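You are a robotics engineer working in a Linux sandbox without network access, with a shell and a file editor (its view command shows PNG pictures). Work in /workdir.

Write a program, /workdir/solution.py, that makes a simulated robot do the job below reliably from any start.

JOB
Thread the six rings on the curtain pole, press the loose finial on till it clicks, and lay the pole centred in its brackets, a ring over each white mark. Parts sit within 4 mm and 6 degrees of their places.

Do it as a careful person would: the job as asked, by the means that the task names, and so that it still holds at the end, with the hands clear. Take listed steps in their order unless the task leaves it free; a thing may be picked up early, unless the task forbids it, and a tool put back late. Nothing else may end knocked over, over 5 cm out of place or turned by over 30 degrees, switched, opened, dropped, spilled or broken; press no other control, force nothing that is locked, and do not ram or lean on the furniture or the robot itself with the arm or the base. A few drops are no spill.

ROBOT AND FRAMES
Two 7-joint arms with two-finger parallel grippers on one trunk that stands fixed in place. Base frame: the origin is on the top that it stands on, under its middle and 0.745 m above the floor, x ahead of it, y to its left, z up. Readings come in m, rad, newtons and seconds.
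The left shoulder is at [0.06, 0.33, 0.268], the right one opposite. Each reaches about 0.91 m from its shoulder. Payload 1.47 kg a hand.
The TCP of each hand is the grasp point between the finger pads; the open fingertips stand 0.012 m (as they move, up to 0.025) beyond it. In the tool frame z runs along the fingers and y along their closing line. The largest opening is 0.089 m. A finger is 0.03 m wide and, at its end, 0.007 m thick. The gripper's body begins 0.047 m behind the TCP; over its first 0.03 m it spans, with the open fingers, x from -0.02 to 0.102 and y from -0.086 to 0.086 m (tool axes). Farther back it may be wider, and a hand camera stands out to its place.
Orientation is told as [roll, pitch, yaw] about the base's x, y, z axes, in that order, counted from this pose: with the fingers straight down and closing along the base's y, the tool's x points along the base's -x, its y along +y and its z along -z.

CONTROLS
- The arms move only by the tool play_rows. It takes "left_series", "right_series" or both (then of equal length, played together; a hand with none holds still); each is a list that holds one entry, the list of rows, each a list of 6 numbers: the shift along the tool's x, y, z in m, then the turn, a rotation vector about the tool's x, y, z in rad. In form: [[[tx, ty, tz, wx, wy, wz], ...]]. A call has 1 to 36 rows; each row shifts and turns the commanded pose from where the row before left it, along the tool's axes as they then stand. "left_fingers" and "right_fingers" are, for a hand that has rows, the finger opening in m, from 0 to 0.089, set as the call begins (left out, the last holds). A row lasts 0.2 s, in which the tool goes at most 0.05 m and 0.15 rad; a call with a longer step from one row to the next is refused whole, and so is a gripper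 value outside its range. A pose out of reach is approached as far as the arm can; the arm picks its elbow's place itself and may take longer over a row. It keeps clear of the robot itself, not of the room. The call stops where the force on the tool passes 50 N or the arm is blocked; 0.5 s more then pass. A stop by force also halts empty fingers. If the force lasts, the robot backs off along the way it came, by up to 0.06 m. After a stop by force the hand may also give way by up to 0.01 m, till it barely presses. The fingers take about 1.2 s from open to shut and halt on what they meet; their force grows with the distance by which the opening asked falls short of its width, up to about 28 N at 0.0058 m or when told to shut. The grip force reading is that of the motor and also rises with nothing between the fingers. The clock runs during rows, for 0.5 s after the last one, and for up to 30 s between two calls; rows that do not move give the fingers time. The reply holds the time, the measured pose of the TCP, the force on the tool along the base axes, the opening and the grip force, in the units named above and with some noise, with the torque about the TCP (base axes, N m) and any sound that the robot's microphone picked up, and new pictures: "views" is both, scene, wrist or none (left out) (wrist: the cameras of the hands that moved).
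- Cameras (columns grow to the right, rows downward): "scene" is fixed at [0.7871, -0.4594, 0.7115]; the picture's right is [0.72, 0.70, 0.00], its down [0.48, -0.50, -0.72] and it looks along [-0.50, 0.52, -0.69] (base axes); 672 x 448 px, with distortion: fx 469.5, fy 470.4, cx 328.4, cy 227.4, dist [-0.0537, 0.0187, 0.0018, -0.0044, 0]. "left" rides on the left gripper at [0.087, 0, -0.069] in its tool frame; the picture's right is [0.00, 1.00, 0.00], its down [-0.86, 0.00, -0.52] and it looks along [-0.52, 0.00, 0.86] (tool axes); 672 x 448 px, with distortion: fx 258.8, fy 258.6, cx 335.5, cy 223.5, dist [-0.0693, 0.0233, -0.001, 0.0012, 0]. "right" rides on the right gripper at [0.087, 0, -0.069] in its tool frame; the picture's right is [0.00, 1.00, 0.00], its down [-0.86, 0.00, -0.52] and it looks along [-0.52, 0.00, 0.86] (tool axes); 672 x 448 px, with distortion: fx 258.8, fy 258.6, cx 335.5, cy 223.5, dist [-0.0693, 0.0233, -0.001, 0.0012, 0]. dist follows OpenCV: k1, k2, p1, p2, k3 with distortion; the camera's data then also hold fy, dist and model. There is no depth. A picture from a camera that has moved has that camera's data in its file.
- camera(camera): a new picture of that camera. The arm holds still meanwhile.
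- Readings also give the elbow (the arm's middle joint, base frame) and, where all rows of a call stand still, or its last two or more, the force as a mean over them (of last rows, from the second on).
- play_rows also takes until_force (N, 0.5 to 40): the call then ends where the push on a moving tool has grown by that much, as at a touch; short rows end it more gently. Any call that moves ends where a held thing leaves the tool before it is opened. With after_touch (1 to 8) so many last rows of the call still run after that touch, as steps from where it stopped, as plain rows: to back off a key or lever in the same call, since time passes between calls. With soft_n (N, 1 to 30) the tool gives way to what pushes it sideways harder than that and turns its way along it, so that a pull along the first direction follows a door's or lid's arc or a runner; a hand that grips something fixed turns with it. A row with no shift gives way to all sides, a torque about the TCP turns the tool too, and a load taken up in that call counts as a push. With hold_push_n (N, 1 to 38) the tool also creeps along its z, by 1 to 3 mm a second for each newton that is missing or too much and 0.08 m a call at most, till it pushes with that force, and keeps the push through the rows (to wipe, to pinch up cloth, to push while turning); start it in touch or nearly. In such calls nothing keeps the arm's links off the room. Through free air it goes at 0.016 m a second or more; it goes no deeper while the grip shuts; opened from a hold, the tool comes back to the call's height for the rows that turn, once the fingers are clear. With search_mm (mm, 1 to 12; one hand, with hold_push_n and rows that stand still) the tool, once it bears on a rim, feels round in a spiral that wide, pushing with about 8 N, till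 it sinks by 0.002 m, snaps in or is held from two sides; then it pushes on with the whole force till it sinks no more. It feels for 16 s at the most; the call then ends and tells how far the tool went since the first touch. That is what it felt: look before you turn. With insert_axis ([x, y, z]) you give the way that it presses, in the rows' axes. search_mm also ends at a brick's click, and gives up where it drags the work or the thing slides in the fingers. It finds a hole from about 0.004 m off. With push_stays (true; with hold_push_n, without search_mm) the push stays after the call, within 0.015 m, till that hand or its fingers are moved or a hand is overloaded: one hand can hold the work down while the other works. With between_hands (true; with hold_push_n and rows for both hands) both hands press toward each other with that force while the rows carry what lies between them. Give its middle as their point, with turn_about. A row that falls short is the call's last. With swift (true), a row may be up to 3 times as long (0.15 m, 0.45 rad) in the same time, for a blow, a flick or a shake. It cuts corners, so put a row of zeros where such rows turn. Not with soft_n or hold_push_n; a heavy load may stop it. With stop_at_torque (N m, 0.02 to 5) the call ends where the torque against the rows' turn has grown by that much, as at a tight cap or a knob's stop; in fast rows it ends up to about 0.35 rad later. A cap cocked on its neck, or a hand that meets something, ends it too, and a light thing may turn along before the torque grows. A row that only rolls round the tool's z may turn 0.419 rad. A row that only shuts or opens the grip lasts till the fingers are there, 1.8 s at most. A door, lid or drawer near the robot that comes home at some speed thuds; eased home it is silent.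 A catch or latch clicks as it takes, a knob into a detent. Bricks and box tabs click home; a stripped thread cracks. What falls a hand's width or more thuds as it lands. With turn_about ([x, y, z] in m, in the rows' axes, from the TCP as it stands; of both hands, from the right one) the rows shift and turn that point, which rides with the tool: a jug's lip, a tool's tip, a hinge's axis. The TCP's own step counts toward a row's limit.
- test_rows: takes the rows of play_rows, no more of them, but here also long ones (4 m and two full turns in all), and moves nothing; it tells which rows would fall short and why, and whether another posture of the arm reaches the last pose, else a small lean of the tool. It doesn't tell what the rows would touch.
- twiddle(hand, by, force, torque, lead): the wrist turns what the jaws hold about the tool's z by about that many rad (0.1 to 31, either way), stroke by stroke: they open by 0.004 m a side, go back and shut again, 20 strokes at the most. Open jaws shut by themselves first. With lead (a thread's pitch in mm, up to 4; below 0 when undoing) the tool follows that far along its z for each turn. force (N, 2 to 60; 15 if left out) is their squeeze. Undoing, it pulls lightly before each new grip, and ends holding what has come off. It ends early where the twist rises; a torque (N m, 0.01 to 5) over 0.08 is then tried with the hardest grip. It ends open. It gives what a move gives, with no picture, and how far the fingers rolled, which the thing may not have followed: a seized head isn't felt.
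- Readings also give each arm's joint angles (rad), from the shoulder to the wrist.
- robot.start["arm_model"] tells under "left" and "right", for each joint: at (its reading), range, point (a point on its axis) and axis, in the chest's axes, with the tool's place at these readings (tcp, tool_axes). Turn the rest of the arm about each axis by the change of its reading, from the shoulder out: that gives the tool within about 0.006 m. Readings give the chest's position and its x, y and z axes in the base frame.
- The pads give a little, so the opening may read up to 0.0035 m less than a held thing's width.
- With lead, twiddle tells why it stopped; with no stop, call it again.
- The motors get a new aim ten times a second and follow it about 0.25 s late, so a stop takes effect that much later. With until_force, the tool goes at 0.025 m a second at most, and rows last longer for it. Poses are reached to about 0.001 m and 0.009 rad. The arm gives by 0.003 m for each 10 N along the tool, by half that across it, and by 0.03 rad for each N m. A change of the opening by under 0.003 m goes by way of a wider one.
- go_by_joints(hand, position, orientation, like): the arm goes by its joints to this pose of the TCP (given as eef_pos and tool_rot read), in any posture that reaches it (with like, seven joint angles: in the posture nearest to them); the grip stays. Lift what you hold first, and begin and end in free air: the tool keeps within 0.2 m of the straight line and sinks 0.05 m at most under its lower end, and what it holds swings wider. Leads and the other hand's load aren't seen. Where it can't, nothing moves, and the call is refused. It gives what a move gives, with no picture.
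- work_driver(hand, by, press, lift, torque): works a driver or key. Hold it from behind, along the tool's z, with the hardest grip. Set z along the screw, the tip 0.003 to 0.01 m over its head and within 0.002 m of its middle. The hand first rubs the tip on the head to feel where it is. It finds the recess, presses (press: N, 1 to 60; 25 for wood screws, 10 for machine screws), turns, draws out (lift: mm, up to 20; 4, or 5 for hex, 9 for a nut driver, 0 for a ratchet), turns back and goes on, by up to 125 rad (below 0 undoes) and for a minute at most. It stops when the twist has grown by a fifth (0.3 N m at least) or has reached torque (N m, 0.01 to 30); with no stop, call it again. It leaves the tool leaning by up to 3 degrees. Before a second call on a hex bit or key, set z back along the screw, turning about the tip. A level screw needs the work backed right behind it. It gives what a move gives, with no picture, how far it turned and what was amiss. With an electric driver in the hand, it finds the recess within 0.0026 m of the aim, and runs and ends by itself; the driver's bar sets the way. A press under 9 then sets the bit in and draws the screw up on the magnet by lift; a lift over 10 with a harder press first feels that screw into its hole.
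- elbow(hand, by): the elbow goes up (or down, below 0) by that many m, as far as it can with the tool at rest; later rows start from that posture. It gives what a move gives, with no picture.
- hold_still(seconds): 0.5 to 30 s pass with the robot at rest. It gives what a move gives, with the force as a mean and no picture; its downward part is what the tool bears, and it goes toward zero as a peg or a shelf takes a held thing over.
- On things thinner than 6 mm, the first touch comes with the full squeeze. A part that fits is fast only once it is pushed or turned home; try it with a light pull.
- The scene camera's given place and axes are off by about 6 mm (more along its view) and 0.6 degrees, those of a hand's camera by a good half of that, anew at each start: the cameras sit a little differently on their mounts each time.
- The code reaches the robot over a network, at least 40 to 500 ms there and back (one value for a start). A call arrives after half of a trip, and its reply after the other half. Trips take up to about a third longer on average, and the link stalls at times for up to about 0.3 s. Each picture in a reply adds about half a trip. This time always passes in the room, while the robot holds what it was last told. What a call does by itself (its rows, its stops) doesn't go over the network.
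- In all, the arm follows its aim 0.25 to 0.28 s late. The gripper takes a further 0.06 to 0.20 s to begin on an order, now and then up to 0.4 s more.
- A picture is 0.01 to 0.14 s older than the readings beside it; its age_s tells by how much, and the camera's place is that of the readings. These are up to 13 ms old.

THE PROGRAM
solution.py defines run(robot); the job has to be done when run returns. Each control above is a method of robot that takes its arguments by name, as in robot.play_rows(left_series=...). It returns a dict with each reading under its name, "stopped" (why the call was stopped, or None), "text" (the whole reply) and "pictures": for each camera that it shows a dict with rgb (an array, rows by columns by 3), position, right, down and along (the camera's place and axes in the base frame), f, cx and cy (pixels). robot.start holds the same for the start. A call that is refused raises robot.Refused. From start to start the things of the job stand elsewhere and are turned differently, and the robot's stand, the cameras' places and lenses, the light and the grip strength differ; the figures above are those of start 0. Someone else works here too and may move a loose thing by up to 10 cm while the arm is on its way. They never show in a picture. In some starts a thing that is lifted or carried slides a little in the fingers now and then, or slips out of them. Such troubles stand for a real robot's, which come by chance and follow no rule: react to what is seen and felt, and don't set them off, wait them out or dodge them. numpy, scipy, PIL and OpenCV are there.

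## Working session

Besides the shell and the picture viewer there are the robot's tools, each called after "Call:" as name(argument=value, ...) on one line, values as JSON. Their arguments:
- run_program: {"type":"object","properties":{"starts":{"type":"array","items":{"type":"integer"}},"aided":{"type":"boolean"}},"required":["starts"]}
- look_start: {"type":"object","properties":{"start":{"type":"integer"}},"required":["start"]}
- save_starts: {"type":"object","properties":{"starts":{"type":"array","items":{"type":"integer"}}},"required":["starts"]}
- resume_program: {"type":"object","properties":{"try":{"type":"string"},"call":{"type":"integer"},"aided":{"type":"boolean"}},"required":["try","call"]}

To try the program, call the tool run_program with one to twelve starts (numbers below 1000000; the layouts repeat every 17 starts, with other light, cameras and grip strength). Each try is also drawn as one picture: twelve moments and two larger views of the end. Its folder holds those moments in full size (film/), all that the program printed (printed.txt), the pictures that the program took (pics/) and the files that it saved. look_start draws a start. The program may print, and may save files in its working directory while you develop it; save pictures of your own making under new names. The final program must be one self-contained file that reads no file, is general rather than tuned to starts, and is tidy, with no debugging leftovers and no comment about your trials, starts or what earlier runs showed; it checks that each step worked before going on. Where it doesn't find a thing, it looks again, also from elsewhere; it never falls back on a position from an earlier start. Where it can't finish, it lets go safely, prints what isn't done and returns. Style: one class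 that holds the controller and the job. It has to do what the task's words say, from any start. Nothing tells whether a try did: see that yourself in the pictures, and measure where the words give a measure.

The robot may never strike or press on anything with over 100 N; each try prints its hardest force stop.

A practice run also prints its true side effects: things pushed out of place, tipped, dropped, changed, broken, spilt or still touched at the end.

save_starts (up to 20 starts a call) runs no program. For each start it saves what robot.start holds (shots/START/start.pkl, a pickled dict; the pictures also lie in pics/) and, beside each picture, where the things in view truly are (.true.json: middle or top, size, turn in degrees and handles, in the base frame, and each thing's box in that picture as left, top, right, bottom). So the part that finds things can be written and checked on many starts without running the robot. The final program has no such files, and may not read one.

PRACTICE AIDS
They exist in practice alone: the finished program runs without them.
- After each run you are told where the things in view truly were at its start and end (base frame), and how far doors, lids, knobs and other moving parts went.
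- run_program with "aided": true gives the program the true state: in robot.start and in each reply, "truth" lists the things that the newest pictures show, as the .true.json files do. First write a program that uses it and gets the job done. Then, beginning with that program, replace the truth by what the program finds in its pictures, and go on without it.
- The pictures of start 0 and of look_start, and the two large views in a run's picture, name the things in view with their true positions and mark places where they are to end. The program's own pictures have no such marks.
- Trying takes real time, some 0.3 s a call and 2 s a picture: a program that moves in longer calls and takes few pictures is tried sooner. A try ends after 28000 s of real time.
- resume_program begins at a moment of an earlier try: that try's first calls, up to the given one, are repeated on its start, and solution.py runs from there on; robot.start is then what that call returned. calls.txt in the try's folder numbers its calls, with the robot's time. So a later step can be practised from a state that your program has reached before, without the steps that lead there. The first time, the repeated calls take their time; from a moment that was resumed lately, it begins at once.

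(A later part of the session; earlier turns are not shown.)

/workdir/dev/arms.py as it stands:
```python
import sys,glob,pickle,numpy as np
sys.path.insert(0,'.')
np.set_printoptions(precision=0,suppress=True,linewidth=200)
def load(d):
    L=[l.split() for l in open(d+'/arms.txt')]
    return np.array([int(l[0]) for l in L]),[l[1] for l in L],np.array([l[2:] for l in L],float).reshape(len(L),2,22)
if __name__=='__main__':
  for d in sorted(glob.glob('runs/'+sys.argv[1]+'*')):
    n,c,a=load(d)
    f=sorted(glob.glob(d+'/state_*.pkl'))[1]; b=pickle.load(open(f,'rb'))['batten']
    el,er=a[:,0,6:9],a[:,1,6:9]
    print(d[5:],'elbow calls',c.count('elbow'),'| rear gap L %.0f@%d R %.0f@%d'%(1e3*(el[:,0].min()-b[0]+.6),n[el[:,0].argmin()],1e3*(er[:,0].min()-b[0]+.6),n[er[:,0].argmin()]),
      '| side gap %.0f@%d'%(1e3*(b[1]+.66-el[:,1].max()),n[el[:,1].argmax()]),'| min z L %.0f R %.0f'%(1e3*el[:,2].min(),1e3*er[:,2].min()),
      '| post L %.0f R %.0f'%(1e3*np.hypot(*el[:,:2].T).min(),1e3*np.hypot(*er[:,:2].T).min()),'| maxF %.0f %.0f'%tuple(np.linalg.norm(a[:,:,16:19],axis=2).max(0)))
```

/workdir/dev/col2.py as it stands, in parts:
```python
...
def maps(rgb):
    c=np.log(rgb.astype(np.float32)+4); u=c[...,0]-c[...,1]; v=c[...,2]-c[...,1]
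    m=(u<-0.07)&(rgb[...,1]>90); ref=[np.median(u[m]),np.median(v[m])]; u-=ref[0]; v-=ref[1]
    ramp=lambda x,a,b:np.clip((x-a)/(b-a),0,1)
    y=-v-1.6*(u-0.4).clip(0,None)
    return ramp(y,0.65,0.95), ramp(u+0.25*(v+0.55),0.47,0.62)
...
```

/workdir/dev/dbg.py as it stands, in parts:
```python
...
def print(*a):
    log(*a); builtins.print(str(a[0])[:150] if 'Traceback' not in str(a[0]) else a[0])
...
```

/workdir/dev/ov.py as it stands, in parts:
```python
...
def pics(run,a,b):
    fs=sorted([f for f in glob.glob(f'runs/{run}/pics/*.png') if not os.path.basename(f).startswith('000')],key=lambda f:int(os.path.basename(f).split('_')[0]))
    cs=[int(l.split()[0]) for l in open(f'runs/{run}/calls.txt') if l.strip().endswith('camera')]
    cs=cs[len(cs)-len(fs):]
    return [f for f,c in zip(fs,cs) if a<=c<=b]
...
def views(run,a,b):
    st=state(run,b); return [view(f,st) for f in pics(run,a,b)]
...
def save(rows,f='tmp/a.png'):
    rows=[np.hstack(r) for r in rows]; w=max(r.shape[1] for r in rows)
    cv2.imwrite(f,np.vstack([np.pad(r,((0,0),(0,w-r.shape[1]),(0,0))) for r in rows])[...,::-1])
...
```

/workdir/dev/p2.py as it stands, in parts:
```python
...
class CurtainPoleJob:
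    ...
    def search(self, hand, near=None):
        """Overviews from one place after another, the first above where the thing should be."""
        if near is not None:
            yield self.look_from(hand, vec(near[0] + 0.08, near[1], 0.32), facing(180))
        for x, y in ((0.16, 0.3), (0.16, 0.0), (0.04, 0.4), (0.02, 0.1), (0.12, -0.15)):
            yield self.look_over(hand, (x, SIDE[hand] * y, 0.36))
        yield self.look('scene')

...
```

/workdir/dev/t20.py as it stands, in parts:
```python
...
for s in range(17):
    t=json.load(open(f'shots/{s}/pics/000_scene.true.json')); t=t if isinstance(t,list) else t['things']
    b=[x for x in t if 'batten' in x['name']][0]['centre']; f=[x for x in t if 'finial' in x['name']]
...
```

```bash
cd /workdir; cp dev/p1.py tmp/p1_034.py; cp dev/p2.py tmp/p2_034.py; cat runs/034_start51/log.txt | cut -c1-260; python3 dev/arms.py 034
```

```text
[39 72s] survey [295.  -89.8   1.1] {'left': array([-2.6,  1.7, -5.2, -9.4, -3.5,  5.5]), 'right': array([ 0.8,  1. ,  5.6, -4.1, -0.1, -3.4])} {'right': array([-16.8,  -3.6], dtype=float32), 'left': array([-15.6,  -4. ], dtype=float32)}
[48 86s] rack [ 49.9 330.3  30.5] [-1000.     -0.8     0. ] [98.  75.9 72.4 92.6 58.4 65.3]
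[50 90s]    off left [-3.9  1.8 -2.5] [0.644, 0.194, 0.293, 1.754, -0.066, 1.204, 0.956]
[55 95s] pole [136.3  -0.3  36.9] err [ 0.3 -0.1 -0.1] tilt 90.1/90 yaw 90.1/180.0 0.74 0.90
[64 112s] round ('left', -0.07, 28) 0.80
[65 113s]     shut left 15.5
[74 132s]    off right [-1.3 -1.8  7. ] [0.361, 0.164, 0.339, 2.119, 0.688, 0.602, 1.73]
[75 132s]   rack check [85.  63.2 70.6 75.4 66.4 66.9]
[76 132s]  held pole tip moved [ 0.7 -1.2  1. ] err [0.7 0.5 0.7] tilt 90.1/90 yaw -179.8/-90.0 0.66
[79 136s]  held pole tip moved [-0.1  0.2 -0.2] err [0.1 0.6 0.6] tilt 90.1/90 yaw -179.8/-90.0 0.77
[83 142s]   rack check [88.9 62.  68.1 73.  63.4 66.1]
[86 145s]  held pole tip moved [0.9 0.1 0.1] err [1.1 1.  0.9] tilt 89.9/90 yaw 179.8/-91.0 0.74
[90 150s]   rack check [85.1 62.1 71.8 70.9 67.1 66.7]
[93 157s]  held pole tip moved [ 0.2 -0.3 -0.6] err [ 1.6  0.2 -0.1] tilt 90.1/90 yaw 180.0/-91.0 0.77
[97 162s]   rack check [75.5 59.1 78.7 75.6 61.7 69.3]
[100 170s]  held pole tip moved [-0.7  0.3 -0.9] err [0.4 0.4 0. ] tilt 90.0/90 yaw -179.6/-91.0 0.74
[104 175s]   rack check [53.5 60.3 75.1 69.9 54.5 63.7]
[104 175s] threaded [-35.5   6.5  48.5  90.5 132.5 174.5]
[107 183s]    off right [ 2.9 -3.8 -1.2] [0.068, -0.466, -0.155, 2.416, -0.077, 1.189, -0.038]
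[113 190s] finial [-85.6 -59.3  48.1] err [-0.6 -0.1  0.1] tilt 0.0/0 0.82 0.84
[121 206s]     shut right 33.0
[122 207s] finial grip [   0.  -10. -135.] [ 0.  0. 10.] 0.034 True 1.18
[130 225s]    off left [ 3.2 -2.3 -1.2] [2.892, -0.548, -2.056, 1.791, -1.038, 0.929, 1.276]
[140 238s]  held finial at [-4.5  1.1 10.7] [14.6 -0.9 55.4] moved [-2.3  1.1  0.6] [ 4.8 -1.1 -1.1] err [-2.2  0.3 -0.3] tilt 29.4/28
[158 270s]  held pole tip moved [-1.9 -2.  -1.7] err [ 1.  -0.3  1.4] tilt 90.6/90 yaw -90.5/179.0 0.28
[164 285s]    touch right [ 0.3 -6.1 -0.6] [0.1, 0.5, -1.0] [-0.02, -0.01, 0.0]
[164 285s]   depth 13.5 False [0.1, 0.5, -1.0]
[168 294s]   depth 17.4 False [0.3, -2.0, -0.7]
[168 294s]   depth 17.4 False [0.3, -2.0, -0.7]
[175 311s]   depth 17.3 False [-0.4, -1.3, -1.5]
   >> [176] heard: snap
[178 318s]   depth 19.2 True [0.9, -2.4, -0.7]
   >> [190] left hand out of reach, approached as far as the arm can: row 1 (row 1: joint 1 at its end (1 is at the shoulder); short by 0.008 
[190 340s] lay [ 86.4 132.3 200.5] rings [-35.5   6.5  48.5  90.5 132.5 174.5] [] []
Setback: the left arm fell short.
   >> [193] left hand out of reach, approached as far as the arm can: row 1 (row 1: joint 1 at its end (1 is at the shoulder); short by 0.013 
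Setback: the left arm fell short.
   >> [196] left hand out of reach, approached as far as the arm can: row 1 (row 1: joint 1 at its end (1 is at the shoulder); short by 0.015 
[196 347s] lay [ 89.  132.3 201.3] rings [-35.5   6.5  48.5  90.5 132.5 174.5] [] []
Setback: the left arm fell short.
   >> [199] left hand out of reach, approached as far as the arm can: row 1 (row 1: joint 1 at its end (1 is at the shoulder); short by 0.012 
Setback: the left arm fell short.
   >> [202] left hand out of reach, approached as far as the arm can: row 1 (row 1: joint 1 at its end (1 is at the shoulder); short by 0.014 
Setback: the left arm fell short.
   >> [204] left hand out of reach, approached as far as the arm can: row 1 (row 1: joint 1 at its end (1 is at the shoulder); short by 0.013 
Setback: the left arm fell short.
Not done: laying the pole in its brackets, centring the pole and its rings.
034_start46 elbow calls 29 | rear gap L 250@126 R 204@293 | side gap 130@123 | min z L 325 R 490 | post L 209 R 267 | maxF 27 4
034_start48 elbow calls 27 | rear gap L 311@4 R 235@359 | side gap 101@1 | min z L 437 R 498 | post L 209 R 284 | maxF 5 6
034_start51 elbow calls 25 | rear gap L 310@24 R 238@7 | side gap 212@177 | min z L 400 R 507 | post L 278 R 311 | maxF 4 3
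034_start58 elbow calls 20 | rear gap L 254@1 R 196@199 | side gap 110@1 | min z L 407 R 483 | post L 230 R 259 | maxF 3 4
034_start60 elbow calls 17 | rear gap L 261@1 R 207@9 | side gap 103@43 | min z L 384 R 474 | post L 204 R 302 | maxF 4 5
034_start62 elbow calls 26 | rear gap L 262@2 R 204@9 | side gap 97@43 | min z L 380 R 469 | post L 201 R 301 | maxF 5 5
034_start63 elbow calls 18 | rear gap L 243@1 R 214@7 | side gap 113@1 | min z L 411 R 482 | post L 224 R 283 | maxF 3 8
034_start64 elbow calls 17 | rear gap L 193@1 R 180@231 | side gap 124@1 | min z L 328 R 474 | post L 230 R 268 | maxF 4 3
034_start65 elbow calls 32 | rear gap L 294@1 R 217@212 | side gap 118@1 | min z L 438 R 508 | post L 228 R 278 | maxF 3 5
034_start66 elbow calls 13 | rear gap L 211@2 R 173@221 | side gap 156@1 | min z L 341 R 447 | post L 233 R 292 | maxF 3 4
034_start67 elbow calls 11 | rear gap L 214@2 R 184@3 | side gap 258@37 | min z L 361 R 464 | post L 233 R 235 | maxF 6 4
034_start68 elbow calls 31 | rear gap L 312@2 R 227@206 | side gap 85@1 | min z L 443 R 507 | post L 201 R 272 | maxF 3 3
```

```bash
cd /workdir && grep -n -B8 -A8 "Setback" runs/034_start46/log.txt | cut -c1-260; cat dev/t40.py
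```

```text
8-[78 109s]  held pole tip moved [-6.2 -0.6  0.8] err [25.9 -0.1  1.2] tilt 89.9/90 yaw -180.0/-90.0 0.77
9-[82 114s]   rack check [67.6 66.  65.3 70.  60.5 75.3]
10-[85 115s]  held pole tip moved [-22.9   0.6  36.8] err [ 0.9 -0.6  0.5] tilt 82.9/83 yaw 179.5/-123.0 0.74
11-[89 120s]   rack check [73.9 66.8 62.9 67.6 58.8 71.8]
12-[92 124s]  held pole tip moved [ 3.2  0.5 41.1] err [ 1.5 -0.8  1.1] tilt 81.6/82 yaw -179.9/-126.0 0.77
13-[96 128s]   rack check [73.8 58.1 58.5 66.4 57.9 72.2]
14-[98 133s]    touch left [87.2 -0.3  1.8] [0.7, 1.0, 0.6] [0.04, 0.14, 0.0]
15-[101 134s]  held pole tip moved [ 5.   0.7 54.4] err [ 0.2 -0.   0.7] tilt 78.9/79 yaw 180.0/-133.0 0.76
16:Setback: the left arm was stopped (stopped in row 4 (left hand): the force on the tool passed its limit at 50 N (the readings are from after the stop); the commanded pose is now the measured one).
17-[120 167s]    touch left [-0.9  0.4 13.9] [0.4, 0.7, 0.8] [-0.1, 0.0, -0.01]
18-[137 191s] rack [ 48.7 329.7  30.5] [-1000.      9.3     0. ] [97.7 74.7 76.  86.9 58.4 70.3]
19-[145 199s] pole [134.3   0.5  36.9] err [-0.5 -0.8 -0.1] tilt 90.0/90 yaw 90.3/-180.0 0.72 0.88
20-[155 213s] round ('left', -0.07, 28) 0.87
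21-[156 215s]     shut left 15.4
22-[166 232s]   rack check [65.8 65.2 50.9 71.9 62.1 71. ]
23-[167 232s]  held pole tip moved [-1.2 -0.7  0.3] err [ 0.3 -0.2  0.6] tilt 90.1/90 yaw 179.7/-90.0 0.67
24-[170 235s]  held pole tip moved [-0.8  0.1  0.5] err [ 0.2 -0.2  1.1] tilt 90.1/90 yaw 179.8/-90.0 0.82
import sys; sys.path.insert(0,'dev')
from arms import *
d=sys.argv[1]; lo,hi=int(sys.argv[2]),int(sys.argv[3])
hands=sys.argv[4] if len(sys.argv)>4 else 'lr'
n,c,a=load('runs/'+d)
b=pickle.load(open(sorted(glob.glob('runs/'+d+'/state_*.pkl'))[1],'rb'))['batten']
print(b*1e3)
for i in range(len(n)):
    if lo<=n[i]<=hi:
        s='%d %-6s'%(n[i],c[i][:6])
        for h,k in (('l',0),('r',1)):
            if h in hands:
                q=a[i,k]; s+=' | %s p %s rot %s el %s j %s'%(h,(q[:3]-[b[0],b[1],0])*1e3,np.degrees(q[3:6]),q[6:9]*1e3,np.degrees(q[9:16]))
        print(s)
```

```bash
cd /workdir && head -20 runs/034_start46/log.txt | cut -c1-260; python3 dev/t40.py 034_start46 58 112 l; sed -n 60,112p runs/034_start46/calls.txt | cut -c1-200
```

```text
[38 56s] survey [345.1 -90.4  -1.2] {'left': array([-1.3,  3. ,  8. ,  1.6, -6.6,  0.9]), 'right': array([  2.1,   1. ,   6.4, -10. ,  -6.6,  -6.5])} {'right': array([-16.4,  -6.1], dtype=float32), 'left': array([-15.7,  -3.8], dtype=float32)}
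[47 68s] rack [ 49.2 330.2  30.5] [-1000.      0.2     0. ] [97.3 73.8 82.9 80.  50.2 73.7]
[54 75s] pole [135.9  -0.5  37.7] err [-0.  -0.8  0.7] tilt 90.0/90 yaw 89.9/180.0 0.72 0.89
[63 88s] round ('left', -0.07, 28) 0.88
[64 90s]     shut left 15.9
[74 107s]   rack check [69.8 57.5 68.7 67.6 62.3 67.4]
[75 107s]  held pole tip moved [31.3  0.4 -0. ] err [32.1  0.2  0.7] tilt 90.0/90 yaw 180.0/-90.0 0.68
[78 109s]  held pole tip moved [-6.2 -0.6  0.8] err [25.9 -0.1  1.2] tilt 89.9/90 yaw -180.0/-90.0 0.77
[82 114s]   rack check [67.6 66.  65.3 70.  60.5 75.3]
[85 115s]  held pole tip moved [-22.9   0.6  36.8] err [ 0.9 -0.6  0.5] tilt 82.9/83 yaw 179.5/-123.0 0.74
[89 120s]   rack check [73.9 66.8 62.9 67.6 58.8 71.8]
[92 124s]  held pole tip moved [ 3.2  0.5 41.1] err [ 1.5 -0.8  1.1] tilt 81.6/82 yaw -179.9/-126.0 0.77
[96 128s]   rack check [73.8 58.1 58.5 66.4 57.9 72.2]
[98 133s]    touch left [87.2 -0.3  1.8] [0.7, 1.0, 0.6] [0.04, 0.14, 0.0]
[101 134s]  held pole tip moved [ 5.   0.7 54.4] err [ 0.2 -0.   0.7] tilt 78.9/79 yaw 180.0/-133.0 0.76
Setback: the left arm was stopped (stopped in row 4 (left hand): the force on the tool passed its limit at 50 N (the readings are from after the stop); the commanded pose is now the measured one).
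[120 167s]    touch left [-0.9  0.4 13.9] [0.4, 0.7, 0.8] [-0.1, 0.0, -0.01]
[137 191s] rack [ 48.7 329.7  30.5] [-1000.      9.3     0. ] [97.7 74.7 76.  86.9 58.4 70.3]
[145 199s] pole [134.3   0.5  36.9] err [-0.5 -0.8 -0.1] tilt 90.0/90 yaw 90.3/-180.0 0.72 0.88
[155 213s] round ('left', -0.07, 28) 0.87
[345. -90.  -1.]
58 play_r | l p [136. -40.  95.] rot [ 0. 28. 90.] el [238. 250. 493.] j [ 17.  32.  30. 109.  14.  24. -63.]
59 camera | l p [136. -40.  95.] rot [ 0. 28. 90.] el [238. 250. 493.] j [ 17.  32.  30. 109.  14.  24. -63.]
60 play_r | l p [135. -48.  82.] rot [ 0. 28. 90.] el [246. 241. 484.] j [ 18.  34.  29. 109.  14.  23. -62.]
61 play_r | l p [134. -46.  82.] rot [ 0. 28. 90.] el [243. 242. 486.] j [ 18.  34.  29. 109.  14.  23. -62.]
62 play_r | l p [135. -47.  82.] rot [ 0. 28. 90.] el [246. 241. 488.] j [ 18.  34.  29. 109.  14.  23. -62.]
63 play_r | l p [136. -63.  52.] rot [ 0. 28. 90.] el [260. 227. 465.] j [ 21.  39.  27. 106.  12.  20. -61.]
64 play_r | l p [136. -63.  52.] rot [ 0. 28. 90.] el [260. 227. 465.] j [ 21.  40.  27. 106.  12.  20. -61.]
65 play_r | l p [137. -65. 164.] rot [ 0. 28. 90.] el [216. 244. 506.] j [ 21.  27.  27. 103.  15.  34. -58.]
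66 elbow  | l p [137. -65. 164.] rot [ 0. 28. 90.] el [216. 244. 506.] j [ 21.  27.  27. 103.  15.  34. -58.]
67 play_r | l p [240.  67. 161.] rot [  0.  28. 120.] el [205. 273. 523.] j [ 16.  22.  17. 110.  17.  25. -43.]
68 play_r | l p [345. 199. 160.] rot [ -0.  28. 150.] el [227. 278. 508.] j [ 17.  26.   2. 104.  11.  22. -21.]
69 play_r | l p [452. 330. 157.] rot [  -0.   28. -180.] el [285. 268. 456.] j [ 18.  41. -14.  82.   8.  30.   4.]
70 play_r | l p [452. 330. 157.] rot [   0.   28. -180.] el [285. 268. 456.] j [ 18.  41. -14.  82.   8.  30.   4.]
71 play_r | l p [452. 330. 157.] rot [   0.   28. -180.] el [285. 268. 456.] j [ 18.  41. -14.  82.   8.  30.   4.]
72 play_r | l p [452. 330. 157.] rot [   0.   28. -180.] el [285. 268. 456.] j [ 18.  41. -14.  82.   8.  30.   4.]
73 play_r | l p [452. 330. 157.] rot [   0.   28. -180.] el [286. 273. 450.] j [ 18.  41. -14.  82.   8.  30.   4.]
74 camera | l p [452. 330. 157.] rot [   0.   28. -180.] el [286. 273. 450.] j [ 18.  41. -14.  82.   8.  30.   4.]
75 camera | l p [452. 330. 157.] rot [   0.   28. -180.] el [286. 273. 450.] j [ 18.  41. -14.  82.   8.  30.   4.]
76 play_r | l p [421. 331.  82.] rot [   0.   28. -180.] el [286. 266. 453.] j [ 18.  42. -12.  94.   9.  17.   3.]
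77 camera | l p [421. 331.  82.] rot [   0.   28. -180.] el [286. 266. 453.] j [ 18.  42. -12.  94.   9.  17.   3.]
78 camera | l p [421. 331.  82.] rot [   0.   28. -180.] el [286. 266. 453.] j [ 18.  42. -12.  94.   9.  17.   3.]
79 play_r | l p [422. 330.  46.] rot [   0.   28. -180.] el [300. 269. 432.] j [ 17.  46. -10.  93.  10.  14.   3.]
80 play_r | l p [421. 330.  47.] rot [   0.   28. -180.] el [300. 268. 435.] j [ 17.  46. -11.  93.  10.  14.   3.]
81 play_r | l p [421. 330.  47.] rot [   0.   28. -180.] el [300. 268. 435.] j [ 17.  46. -11.  93.  10.  14.   3.]
82 camera | l p [421. 330.  47.] rot [   0.   28. -180.] el [300. 268. 435.] j [ 17.  46. -11.  93.  10.  14.   3.]
83 play_r | l p [417. 331.  47.] rot [  0.  28. 180.] el [296. 266. 436.] j [ 17.  45. -10.  95.  10.  13.   2.]
84 camera | l p [417. 331.  47.] rot [  0.  28. 180.] el [296. 266. 436.] j [ 17.  45. -10.  95.  10.  13.   2.]
85 camera | l p [417. 331.  47.] rot [  0.  28. 180.] el [296. 266. 436.] j [ 17.  45. -10.  95.  10.  13.   2.]
86 play_r | l p [415. 330.  44.] rot [  -0.   35. -180.] el [295. 258. 438.] j [ 19.  46. -12. 100.  10.   1.   4.]
87 play_r | l p [416. 331.  44.] rot [   0.   36. -180.] el [297. 264. 435.] j [ 17.  46. -10. 100.  10.  -0.   3.]
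88 play_r | l p [415. 330.  44.] rot [ -0.  35. 180.] el [297. 263. 437.] j [ 19.  45. -11. 100.  10.   0.   3.]
89 camera | l p [415. 330.  44.] rot [ -0.  35. 180.] el [297. 263. 437.] j [ 19.  45. -11. 100.  10.   0.   3.]
90 play_r | l p [327. 330.  46.] rot [  -0.   35. -180.] el [253. 259. 481.] j [ 24.  34. -13. 122.  11. -10.   4.]
91 camera | l p [327. 330.  46.] rot [  -0.   35. -180.] el [253. 259. 481.] j [ 24.  34. -13. 122.  11. -10.   4.]
92 camera | l p [327. 330.  46.] rot [  -0.   35. -180.] el [253. 259. 481.] j [ 24.  34. -13. 122.  11. -10.   4.]
93 play_r | l p [327. 331.  40.] rot [   1.   43. -179.] el [266. 255. 470.] j [ 22.  38. -11. 125.  11. -25.   5.]
94 play_r | l p [325. 331.  41.] rot [   1.   43. -180.] el [269. 258. 470.] j [ 22.  37. -10. 126.  10. -25.   5.]
95 play_r | l p [326. 331.  41.] rot [ -0.  43. 180.] el [268. 253. 470.] j [ 23.  37. -11. 125.  11. -25.   5.]
96 camera | l p [326. 331.  41.] rot [ -0.  43. 180.] el [268. 253. 470.] j [ 23.  37. -11. 125.  11. -25.   5.]
97 play_r | l p [268. 330.  43.] rot [   0.   43. -180.] el [243. 259. 492.] j [ 24.  31.  -8. 137.  16. -30.   2.]
98 play_r | l p [267. 330.  43.] rot [   0.   43. -180.] el [240. 260. 490.] j [ 23.  31.  -8. 138.  15. -30.   2.]
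99 play_r | l p [273. 330.  42.] rot [   0.   43. -180.] el [248. 259. 488.] j [ 23.  32.  -8. 136.  15. -30.   2.]
100 camera | l p [273. 330.  42.] rot [   0.   43. -180.] el [248. 259. 488.] j [ 23.  32.  -8. 136.  15. -30.   2.]
101 camera | l p [273. 330.  42.] rot [   0.   43. -180.] el [248. 259. 488.] j [ 23.  32.  -8. 136.  15. -30.   2.]
102 play_r | l p [278. 327.  66.] rot [   1.   52. -180.] el [251. 258. 482.] j [ 22.  34.  -7. 138.  14. -43.   3.]
103 play_r | l p [277. 328.  64.] rot [  1.  54. 180.] el [252. 254. 480.] j [ 22.  35.  -8. 138.  13. -46.   3.]
104 play_r | l p [278. 328.  65.] rot [  0.  54. 179.] el [256. 257. 477.] j [ 23.  35.  -8. 138.  14. -46.   3.]
105 play_r | l p [278. 328.  65.] rot [  0.  54. 179.] el [256. 257. 477.] j [ 23.  35.  -8. 138.  14. -46.   3.]
106 play_r | l p [278. 328.  65.] rot [  0.  54. 179.] el [256. 257. 477.] j [ 23.  35.  -8. 138.  14. -46.   3.]
107 play_r | l p [278. 328.  64.] rot [  0.  54. 179.] el [256. 257. 477.] j [ 23.  35.  -8. 138.  14. -46.   3.]
108 play_r | l p [279. 328.  80.] rot [  0.  54. 179.] el [249. 260. 490.] j [ 23.  32.  -8. 139.  14. -44.   3.]
109 play_r | l p [278. 328. 154.] rot [  1.  54. 180.] el [189. 274. 529.] j [ 26.  18. -10. 142.  18. -34.  -3.]
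110 play_r | l p [256. 205. 178.] rot [  1.  54. 180.] el [160. 216. 522.] j [ 55.  21. -17. 129.  64. -30. -30.]
111 elbow  | l p [256. 205. 178.] rot [  1.  54. 180.] el [160. 216. 522.] j [ 55.  21. -17. 129.  64. -30. -30.]
112 play_r | l p [233.  78. 203.] rot [   1.   54. -179.] el [162. 156. 486.] j [ 61.  32. -10.  99. 106. -38. -67.]
60 83.6 s play_rows
61 84.6 s play_rows
62 85.6 s play_rows
63 88.3 s play_rows
64 89.7 s play_rows
65 92.5 s play_rows
66 93.5 s elbow
67 95.5 s play_rows
68 97.5 s play_rows
69 99.9 s play_rows
70 101.3 s play_rows
71 102.8 s play_rows
72 104.9 s play_rows
73 106.8 s play_rows
74 106.9 s camera
75 107.1 s camera
76 109.4 s play_rows
77 109.5 s camera
78 109.7 s camera
79 111.8 s play_rows
80 112.8 s play_rows
81 113.9 s play_rows
82 114.0 s camera
83 115.1 s play_rows
84 115.3 s camera
85 115.5 s camera
86 117.3 s play_rows
87 118.5 s play_rows
88 119.5 s play_rows
89 119.7 s camera
90 124.2 s play_rows
91 124.3 s camera
92 124.5 s camera
93 126.3 s play_rows
94 127.3 s play_rows
95 128.3 s play_rows
96 128.4 s camera
97 131.9 s play_rows
98 132.9 s play_rows
99 134.1 s play_rows
100 134.3 s camera
101 134.5 s camera
102 136.5 s play_rows
103 137.8 s play_rows
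104 140.3 s play_rows
105 142.2 s play_rows
106 144.2 s play_rows
107 145.2 s play_rows
108 146.6 s play_rows
109 148.4 s play_rows
110 150.4 s play_rows
111 151.3 s elbow
112 153.4 s play_rows
```

```bash
cd /workdir && python3 dev/t40.py 034_start51 20 204 l | awk '{k=$0; sub(/^[0-9]+ [a-z_]+ */,"",k); split(k,a,"rot"); if (a[1]!=p) print; p=a[1]}' | cut -c1-200 | grep -v camera | head -90
```

```text
[295. -90.   1.]
24 play_r | l p [ 47. 169. 258.] rot [  -0.    0. -180.] el [  5. 335. 559.] j [ 22. -20.  17. 131.   6.  68.  36.]
25 play_r | l p [-32.  -1. 230.] rot [  0.  -0. 180.] el [ 78. 284. 560.] j [ 30.  -1.  34. 117.   1.  63.  64.]
27 play_r | l p [-29.   4. 196.] rot [ -0.   0. 135.] el [ 87. 282. 556.] j [ 30.   1.  34. 121.  -1.  58.  19.]
28 play_r | l p [ 15. -31. 161.] rot [ 0.  0. 90.] el [150. 250. 538.] j [ 29.  15.  35. 113. -10.  55. -22.]
31 play_r | l p [ 10.   9. 172.] rot [  0. -10. 135.] el [146. 250. 542.] j [ 31.  14.  29. 109.  -4.  68.  17.]
32 play_r | l p [ 38.   1. 186.] rot [  -0.  -20. -180.] el [172. 244. 529.] j [ 30.  19.  23. 101.   9.  74.  50.]
34 play_r | l p [ 10.  -7. 171.] rot [  -0.  -10. -135.] el [119. 266. 554.] j [ 36.   7.  21. 120.   9.  52.  96.]
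35 play_r | l p [ 13.  33. 163.] rot [  0.  -0. -90.] el [ 98. 278. 558.] j [ 39.   3.  19. 125.  -1.  52. 148.]
37 play_r | l p [ 91. 166. 186.] rot [   0.   -0. -120.] el [ 63. 320. 564.] j [ 30.  -8.   8. 133.   1.  55.  97.]
38 play_r | l p [170. 292. 207.] rot [   0.    0. -150.] el [ 75. 328. 565.] j [ 22.  -7.  -5. 129.  -1.  59.  48.]
39 play_r | l p [243. 419. 228.] rot [   0.   -0. -180.] el [124. 330. 560.] j [ 14.   2. -14. 115.   1.  64.  -0.]
41 play_r | l p [110. 268. 251.] rot [ -0.   0. 180.] el [ 17. 346. 564.] j [ 24. -19.   0. 132.  -0.  67.  24.]
43 play_r | l p [ 77. 232. 207.] rot [  -0.   -0. -135.] el [ 13. 339. 563.] j [ 22. -19.   8. 140.   3.  59.  73.]
44 play_r | l p [ 62. 234. 162.] rot [  0.   0. -90.] el [ 12. 329. 562.] j [ 16. -19.  16. 147.   7.  52. 116.]
46 play_r | l p [ 75. 249. 163.] rot [   0.    0. -135.] el [ 19. 337. 563.] j [ 20. -18.   9. 146.   3.  52.  71.]
47 play_r | l p [103. 310. 161.] rot [   0.    0. -180.] el [ 25. 347. 561.] j [ 22. -17.  -4. 147.  -1.  50.  19.]
49 play_r | l p [ 98. 154. 205.] rot [   0.   -0. -180.] el [ 70. 316. 564.] j [ 29.  -7.   9. 128.   1.  59.  38.]
50 play_r | l p [ 89.   2. 248.] rot [ -0.   0. 180.] el [137. 255. 545.] j [ 37.  11.  17. 100.  -4.  69.  55.]
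52 play_r | l p [166.   1. 202.] rot [  0.  -0. 180.] el [182. 223. 518.] j [37. 23. 11. 92. -4. 66. 49.]
54 play_r | l p [ 53.   3. 244.] rot [  0.   0. 180.] el [114. 265. 554.] j [ 41.   6.  15. 107.  -2.  67.  56.]
56 play_r | l p [ 70. -15. 211.] rot [  0.   9. 150.] el [114. 265. 554.] j [ 41.   7.  16. 114.  -8.  51.  31.]
57 play_r | l p [ 99. -27. 179.] rot [ -0.  19. 120.] el [126. 262. 546.] j [ 35.   9.  19. 121.  -1.  32.  -6.]
58 play_r | l p [136. -41. 145.] rot [ 0. 28. 90.] el [186. 262. 529.] j [ 18.  20.  31. 117.  21.  27. -61.]
59 play_r | l p [136. -39.  95.] rot [-0. 28. 90.] el [213. 252. 514.] j [ 19.  26.  31. 119.  20.  19. -63.]
61 play_r | l p [137. -46.  82.] rot [ 0. 28. 90.] el [220. 245. 502.] j [ 20.  29.  30. 118.  19.  18. -63.]
62 play_r | l p [136. -46.  80.] rot [-0. 28. 90.] el [218. 242. 505.] j [ 20.  29.  30. 118.  19.  17. -63.]
63 play_r | l p [136. -46.  82.] rot [ 0. 28. 90.] el [221. 243. 503.] j [ 20.  29.  30. 118.  19.  18. -63.]
64 play_r | l p [136. -63.  49.] rot [ 0. 28. 90.] el [237. 227. 481.] j [ 24.  35.  28. 114.  17.  15. -61.]
65 play_r | l p [135. -63.  50.] rot [-0. 28. 90.] el [236. 224. 485.] j [ 24.  34.  27. 115.  17.  14. -61.]
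66 play_r | l p [136. -62. 164.] rot [-0. 28. 90.] el [185. 250. 527.] j [ 22.  21.  29. 113.  17.  29. -56.]
67 play_r | l p [238.  68. 160.] rot [ -0.  28. 120.] el [171. 280. 541.] j [ 16.  15.  20. 121.  19.  21. -42.]
68 play_r | l p [348. 197. 155.] rot [  0.  28. 150.] el [199. 284. 528.] j [ 17.  19.   4. 116.  11.  18. -19.]
69 play_r | l p [451. 331. 158.] rot [   0.   28. -180.] el [249. 269. 490.] j [ 21.  32. -15.  98.   8.  25.   4.]
71 play_r | l p [451. 331. 159.] rot [   0.   28. -180.] el [248. 270. 493.] j [ 21.  31. -15.  98.   8.  25.   4.]
77 play_r | l p [453. 331.  79.] rot [   0.   28. -180.] el [277. 267. 460.] j [ 19.  40. -12.  98.  10.  16.   3.]
80 play_r | l p [450. 329.  46.] rot [   0.   27. -180.] el [290. 266. 446.] j [ 19.  43. -11.  99.  10.  12.   3.]
81 play_r | l p [455. 330.  45.] rot [   0.   27. -180.] el [290. 264. 443.] j [ 18.  44. -11.  97.  10.  13.   3.]
82 play_r | l p [453. 331.  44.] rot [ -1.  28. 180.] el [294. 262. 446.] j [ 19.  44. -12.  98.  10.  11.   3.]
84 play_r | l p [443. 330.  45.] rot [  0.  28. 180.] el [284. 265. 450.] j [ 18.  42. -10. 101.  10.  11.   2.]
87 play_r | l p [444. 330.  45.] rot [ -0.  28. 180.] el [286. 265. 452.] j [ 19.  42. -11. 101.  10.  11.   3.]
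88 play_r | l p [444. 329.  45.] rot [  -0.   28. -180.] el [284. 262. 452.] j [ 19.  42. -12. 101.  10.  11.   3.]
91 play_r | l p [326. 330.  44.] rot [  0.  28. 180.] el [226. 266. 510.] j [ 25.  27. -14. 129.  10.  -3.   4.]
94 play_r | l p [327. 329.  45.] rot [ -1.  28. 180.] el [225. 261. 508.] j [ 27.  27. -15. 129.  10.  -2.   5.]
95 play_r | l p [326. 330.  46.] rot [  0.  28. 180.] el [227. 267. 506.] j [ 25.  27. -14. 130.  10.  -2.   4.]
96 play_r | l p [325. 331.  44.] rot [  0.  28. 180.] el [226. 268. 505.] j [ 25.  27. -14. 129.  10.  -3.   4.]
98 play_r | l p [181. 331.  46.] rot [  -1.   27. -180.] el [144. 263. 545.] j [ 53.  12. -32. 158.  19. -14.   3.]
101 play_r | l p [181. 329.  46.] rot [  0.  27. 180.] el [146. 269. 547.] j [ 51.  11. -31. 158.  18. -14.   4.]
102 play_r | l p [181. 330.  46.] rot [   0.   28. -180.] el [142. 269. 547.] j [ 51.  12. -31. 158.  18. -14.   4.]
126 play_r | l p [182. 331.  86.] rot [  0.  27. 180.] el [ 93. 262. 554.] j [105.  10. -81. 156.  42.  -3. -16.]
128 play_r | l p [233. 205. 150.] rot [  0.  27. 180.] el [151. 354. 546.] j [ 133.  -13. -107.  133.  -56.   28.   71.]
129 elbow  | l p [233. 204. 150.] rot [  0.  27. 180.] el [139. 331. 554.] j [ 142.   -8. -116.  134.  -49.   24.   66.]
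130 play_r | l p [290.  78. 211.] rot [  0.  27. 180.] el [240. 329. 507.] j [ 166.  -31. -118.  103.  -59.   53.   73.]
131 elbow  | l p [290.  78. 212.] rot [  0.  27. 180.] el [229. 318. 514.] j [ 170.  -28. -124.  103.  -55.   50.   71.]
132 elbow  | l p [290.  79. 212.] rot [  0.  27. 180.] el [218. 305. 516.] j [ 174.  -25. -130.  104.  -51.   47.   69.]
133 play_r | l p [161.  80. 214.] rot [ -0.  28. 180.] el [ 89. 287. 559.] j [145.   1. -99. 127. -31.  38.  68.]
136 elbow  | l p [161.  80. 213.] rot [ -0.  28. 180.] el [ 89. 290. 560.] j [145.   1. -99. 127. -31.  38.  68.]
144 play_r | l p [130. 143. 195.] rot [ -14.   26. -156.] el [163. 314. 546.] j [ 160.  -15. -105.  118.  -44.   74.  101.]
145 elbow  | l p [131. 143. 195.] rot [ -14.   26. -156.] el [140. 298. 554.] j [ 168.  -10. -115.  119.  -40.   71.   98.]
146 play_r | l p [104. 205. 180.] rot [ -27.   24. -132.] el [221. 324. 523.] j [ 166.  -27. -112.  109.  -37.   97.  121.]
148 play_r | l p [ 77. 272. 158.] rot [ -39.   22. -107.] el [239. 352. 507.] j [ 158.  -31. -119.  108.  -24.  103.  133.]
149 play_r | l p [ 77. 271. 158.] rot [ -39.   22. -107.] el [239. 352. 507.] j [ 158.  -31. -119.  108.  -24.  103.  133.]
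150 elbow  | l p [ 77. 272. 158.] rot [ -39.   22. -107.] el [239. 352. 507.] j [ 158.  -31. -119.  108.  -24.  103.  133.]
151 play_r | l p [ 77. 271. 158.] rot [ -39.   22. -107.] el [239. 352. 507.] j [ 158.  -31. -119.  108.  -24.  103.  133.]
153 play_r | l p [ 77. 272. 158.] rot [ -39.   22. -107.] el [239. 352. 507.] j [ 158.  -31. -119.  108.  -24.  103.  133.]
157 play_r | l p [ 77. 271. 158.] rot [ -39.   22. -107.] el [239. 352. 507.] j [ 158.  -31. -119.  108.  -24.  103.  133.]
159 play_r | l p [ 77. 272. 158.] rot [ -39.   22. -107.] el [239. 352. 507.] j [ 158.  -31. -119.  108.  -24.  103.  133.]
160 play_r | l p [ 77. 271. 158.] rot [ -39.   22. -107.] el [239. 352. 507.] j [ 158.  -31. -119.  108.  -24.  103.  133.]
164 play_r | l p [ 77. 272. 158.] rot [ -39.   22. -107.] el [237. 352. 504.] j [ 158.  -31. -118.  109.  -24.  103.  133.]
165 play_r | l p [ 77. 274. 158.] rot [ -39.   22. -107.] el [238. 353. 508.] j [ 157.  -31. -118.  109.  -24.  102.  132.]
166 play_r | l p [ 77. 276. 157.] rot [ -39.   21. -107.] el [234. 353. 507.] j [ 157.  -31. -118.  109.  -24.  102.  132.]
167 play_r | l p [ 77. 278. 157.] rot [ -39.   22. -107.] el [236. 356. 507.] j [ 157.  -31. -118.  109.  -24.  102.  132.]
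168 play_r | l p [ 77. 279. 157.] rot [ -39.   21. -107.] el [236. 356. 507.] j [ 156.  -31. -118.  110.  -24.  102.  132.]
169 play_r | l p [ 77. 278. 157.] rot [ -39.   22. -107.] el [236. 353. 508.] j [ 157.  -31. -118.  109.  -24.  102.  132.]
173 play_r | l p [ 77. 279. 157.] rot [ -39.   22. -107.] el [234. 355. 505.] j [ 157.  -31. -118.  110.  -24.  102.  132.]
175 play_r | l p [ 76. 280. 156.] rot [ -39.   21. -107.] el [238. 355. 507.] j [ 156.  -31. -118.  110.  -24.  102.  132.]
176 play_r | l p [ 76. 282. 156.] rot [ -39.   21. -107.] el [235. 356. 507.] j [ 156.  -30. -118.  110.  -24.  102.  131.]
177 play_r | l p [ 77. 284. 155.] rot [ -39.   22. -107.] el [235. 358. 508.] j [ 156.  -30. -118.  110.  -24.  102.  131.]
178 play_r | l p [ 77. 284. 156.] rot [ -39.   21. -107.] el [235. 358. 508.] j [ 156.  -30. -118.  110.  -24.  102.  131.]
179 play_r | l p [ 77. 284. 155.] rot [ -39.   22. -107.] el [234. 358. 508.] j [ 156.  -30. -118.  110.  -24.  102.  131.]
180 play_r | l p [ 76. 284. 156.] rot [ -39.   22. -107.] el [234. 356. 511.] j [ 156.  -30. -118.  110.  -24.  102.  131.]
186 play_r | l p [ 77. 285. 208.] rot [ -39.   21. -107.] el [212. 353. 523.] j [ 153.  -26. -114.  107.  -21.  108.  128.]
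188 play_r | l p [134. 175. 208.] rot [ -39.   21. -151.] el [301. 296. 442.] j [ 175.  -52. -100.   90.  -58.  125.  114.]
189 elbow  | l p [135. 176. 209.] rot [ -39.   21. -151.] el [301. 298. 444.] j [ 175.  -52. -100.   90.  -57.  125.  113.]
190 play_r | l p [138. 171. 209.] rot [ -39.   21. -154.] el [325. 299. 400.] j [175. -63. -90.  88. -67. 134. 116.]
191 play_r | l p [138. 170. 209.] rot [ -39.   21. -154.] el [326. 299. 400.] j [175. -63. -90.  88. -67. 134. 116.]
193 play_r | l p [139. 170. 209.] rot [ -39.   21. -154.] el [316. 299. 414.] j [175. -59. -94.  89. -64. 130. 114.]
196 play_r | l p [142. 170. 209.] rot [ -38.   21. -155.] el [316. 297. 416.] j [175. -59. -94.  89. -65. 130. 113.]
198 elbow  | l p [142. 170. 210.] rot [ -38.   21. -155.] el [316. 297. 416.] j [175. -59. -94.  89. -65. 130. 113.]
199 play_r | l p [142. 169. 209.] rot [ -38.   21. -155.] el [317. 300. 414.] j [175. -60. -93.  89. -66. 131. 113.]
```

```bash
cd /workdir && cat dev/ov.py; ls runs/034_start46/pics | head -50; ls runs/034_start46 | head -30; cat dev/arms.py; grep -h "held pole" runs/03[34]_*/log.txt | awk '{print}' | python3 -c "
import sys,re
import numpy as np
for l in sys.stdin:
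    m=re.search(r'err \[([^\]]*)\]',l)
    if m:
        e=np.array(m.group(1).split(),float)
        if np.abs(e).max()>3.5: print(l.strip())
"
```

```text
import sys,pickle,json,glob,os; sys.path.insert(0,'.')
import sol; from sol import *
np.set_printoptions(precision=1,suppress=True,linewidth=200)
def state(run,n=None):
    fs=sorted(glob.glob(f'runs/{run}/state_*.pkl'),key=lambda f:int(f.split('_')[-1][:-4]))
    if n is not None: fs=[f for f in fs if int(f.split('_')[-1][:-4])<=n]
    return pickle.load(open(fs[-1],'rb'))
def pics(run,a,b):
    fs=sorted([f for f in glob.glob(f'runs/{run}/pics/*.png') if not os.path.basename(f).startswith('000')],key=lambda f:int(os.path.basename(f).split('_')[0]))
    cs=[int(l.split()[0]) for l in open(f'runs/{run}/calls.txt') if l.strip().endswith('camera')]
    cs=cs[len(cs)-len(fs):]
    return [f for f,c in zip(fs,cs) if a<=c<=b]
def view(f,st):
    p=json.load(open(f[:-4]+'.json')); p['rgb']=cv2.imread(f)[...,::-1]; cam=f[:-4].split('_')[-1]
    return remounted(make_view(cam,p,st['balances'].get(cam)),st['mounts'].get(cam,np.zeros(6)))
def views(run,a,b):
    st=state(run,b); return [view(f,st) for f in pics(run,a,b)]
def crop(v,centre,half,s=4,pts=None,m=None):
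    c=project(v,np.asarray(centre)[None])[0]; x0,y0=(c-half).astype(int); hx,hy=np.broadcast_to(half,2)
    src=v.rgb if m is None else np.repeat(v.maps[m][...,None]*255,3,2)
    M=np.float32([[s,0,(0.5-x0)*s-0.5],[0,s,(0.5-y0)*s-0.5]])
    im=cv2.warpAffine(src,M,(2*hx*s,2*hy*s),flags=cv2.INTER_CUBIC).clip(0,255).astype(np.uint8)
    if pts is not None:
        for q in project(v,pts): cv2.circle(im,tuple(int(t) for t in (q-[x0,y0]+.5)*s),1,(0,255,0),-1)
    return im
def save(rows,f='tmp/a.png'):
    rows=[np.hstack(r) for r in rows]; w=max(r.shape[1] for r in rows)
    cv2.imwrite(f,np.vstack([np.pad(r,((0,0),(0,w-r.shape[1]),(0,0))) for r in rows])[...,::-1])
def job_at(run,n):
    from arms import load
    k,c,a=load('runs/'+run); i=list(k).index(n)
    job=CurtainPoleJob(SimpleNamespace(start={})); vars(job).update(state(run,n-1))
    for j,h in enumerate((LEFT,RIGHT)):
        job.readings.update({h+'_eef_pos':a[i,j,:3],h+'_tool_rot':a[i,j,3:6],h+'_width':.016})
    return job
def loglines(run,key):
    return [(int(l[1:].split()[0]),l) for l in open(f'runs/{run}/log.txt') if l.startswith('[') and key in l]
000_left.json
000_left.png
000_right.json
000_right.png
000_scene.json
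000_scene.png
006_right.json
006_right.png
010_right.json
010_right.png
016_right.json
016_right.png
021_right.json
021_right.png
025_right.json
025_right.png
032_left.json
032_left.png
036_left.json
036_left.png
041_left.json
041_left.png
045_left.json
045_left.png
051_left.json
051_left.png
055_left.json
055_left.png
058_left.json
058_left.png
062_left.json
062_left.png
064_left.json
064_left.png
067_left.json
067_left.png
073_left.json
073_left.png
092_right.json
092_right.png
093_left.json
093_left.png
095_right.json
095_right.png
096_left.json
096_left.png
101_right.json
101_right.png
103_right.json
103_right.png
arms.txt
calls.txt
film
film.png
log.txt
pics
printed.txt
solution.py
state_000.pkl
state_038.pkl
state_106.pkl
state_195.pkl
state_211.pkl
state_258.pkl
state_285.pkl
state_309.pkl
state_333.pkl
state_354.pkl
state_405.pkl
state_434.pkl
state_516.pkl
import sys,glob,pickle,numpy as np
sys.path.insert(0,'.')
np.set_printoptions(precision=0,suppress=True,linewidth=200)
def load(d):
    L=[l.split() for l in open(d+'/arms.txt')]
    return np.array([int(l[0]) for l in L]),[l[1] for l in L],np.array([l[2:] for l in L],float).reshape(len(L),2,22)
if __name__=='__main__':
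  for d in sorted(glob.glob('runs/'+sys.argv[1]+'*')):
    n,c,a=load(d)
    f=sorted(glob.glob(d+'/state_*.pkl'))[1]; b=pickle.load(open(f,'rb'))['batten']
    el,er=a[:,0,6:9],a[:,1,6:9]
    print(d[5:],'elbow calls',c.count('elbow'),'| rear gap L %.0f@%d R %.0f@%d'%(1e3*(el[:,0].min()-b[0]+.6),n[el[:,0].argmin()],1e3*(er[:,0].min()-b[0]+.6),n[er[:,0].argmin()]),
      '| side gap %.0f@%d'%(1e3*(b[1]+.66-el[:,1].max()),n[el[:,1].argmax()]),'| min z L %.0f R %.0f'%(1e3*el[:,2].min(),1e3*er[:,2].min()),
      '| post L %.0f R %.0f'%(1e3*np.hypot(*el[:,:2].T).min(),1e3*np.hypot(*er[:,:2].T).min()),'| maxF %.0f %.0f'%tuple(np.linalg.norm(a[:,:,16:19],axis=2).max(0)))
[142 223s]  held pole tip moved [-1.2 -0.3 -1.8] err [2.8 0.2 4.3] tilt 91.6/90 yaw -91.1/179.0 0.30
[75 107s]  held pole tip moved [31.3  0.4 -0. ] err [32.1  0.2  0.7] tilt 90.0/90 yaw 180.0/-90.0 0.68
[78 109s]  held pole tip moved [-6.2 -0.6  0.8] err [25.9 -0.1  1.2] tilt 89.9/90 yaw -180.0/-90.0 0.77
[152 205s]  held pole tip moved [-0.2  0.  -0.7] err [2.3 0.1 6. ] tilt 91.2/90 yaw -90.6/-180.0 0.27
[155 268s]  held pole tip moved [ 0.4 -3.1  1.4] err [ 1.4 -3.9  4.1] tilt 90.9/90 yaw -89.7/180.0 0.24
[148 225s]  held pole tip moved [-1.8 -1.8  0.2] err [ 2.6 -1.4  5.2] tilt 91.3/90 yaw -90.9/180.0 0.26
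```

```bash
cd /workdir && cat > dev/t45.py <<'E'
import sys; sys.path.insert(0,'dev')
from ov import *
run='034_start46'
V=views(run,74,78)
tr=[json.load(open(f[:-4]+'.true.json')) if os.path.exists(f[:-4]+'.true.json') else None for f in pics(run,74,78)]
print(pics(run,74,78),[t is None for t in tr])
save([[V[0].rgb.astype(np.uint8),V[1].rgb.astype(np.uint8)],[np.repeat(v.maps['brass'][...,None]*255,3,2).astype(np.uint8) for v in V[:2]]])
E
python3 dev/t45.py
```

```text
['runs/034_start46/pics/092_right.png', 'runs/034_start46/pics/093_left.png', 'runs/034_start46/pics/095_right.png', 'runs/034_start46/pics/096_left.png'] [True, True, True, True]
```

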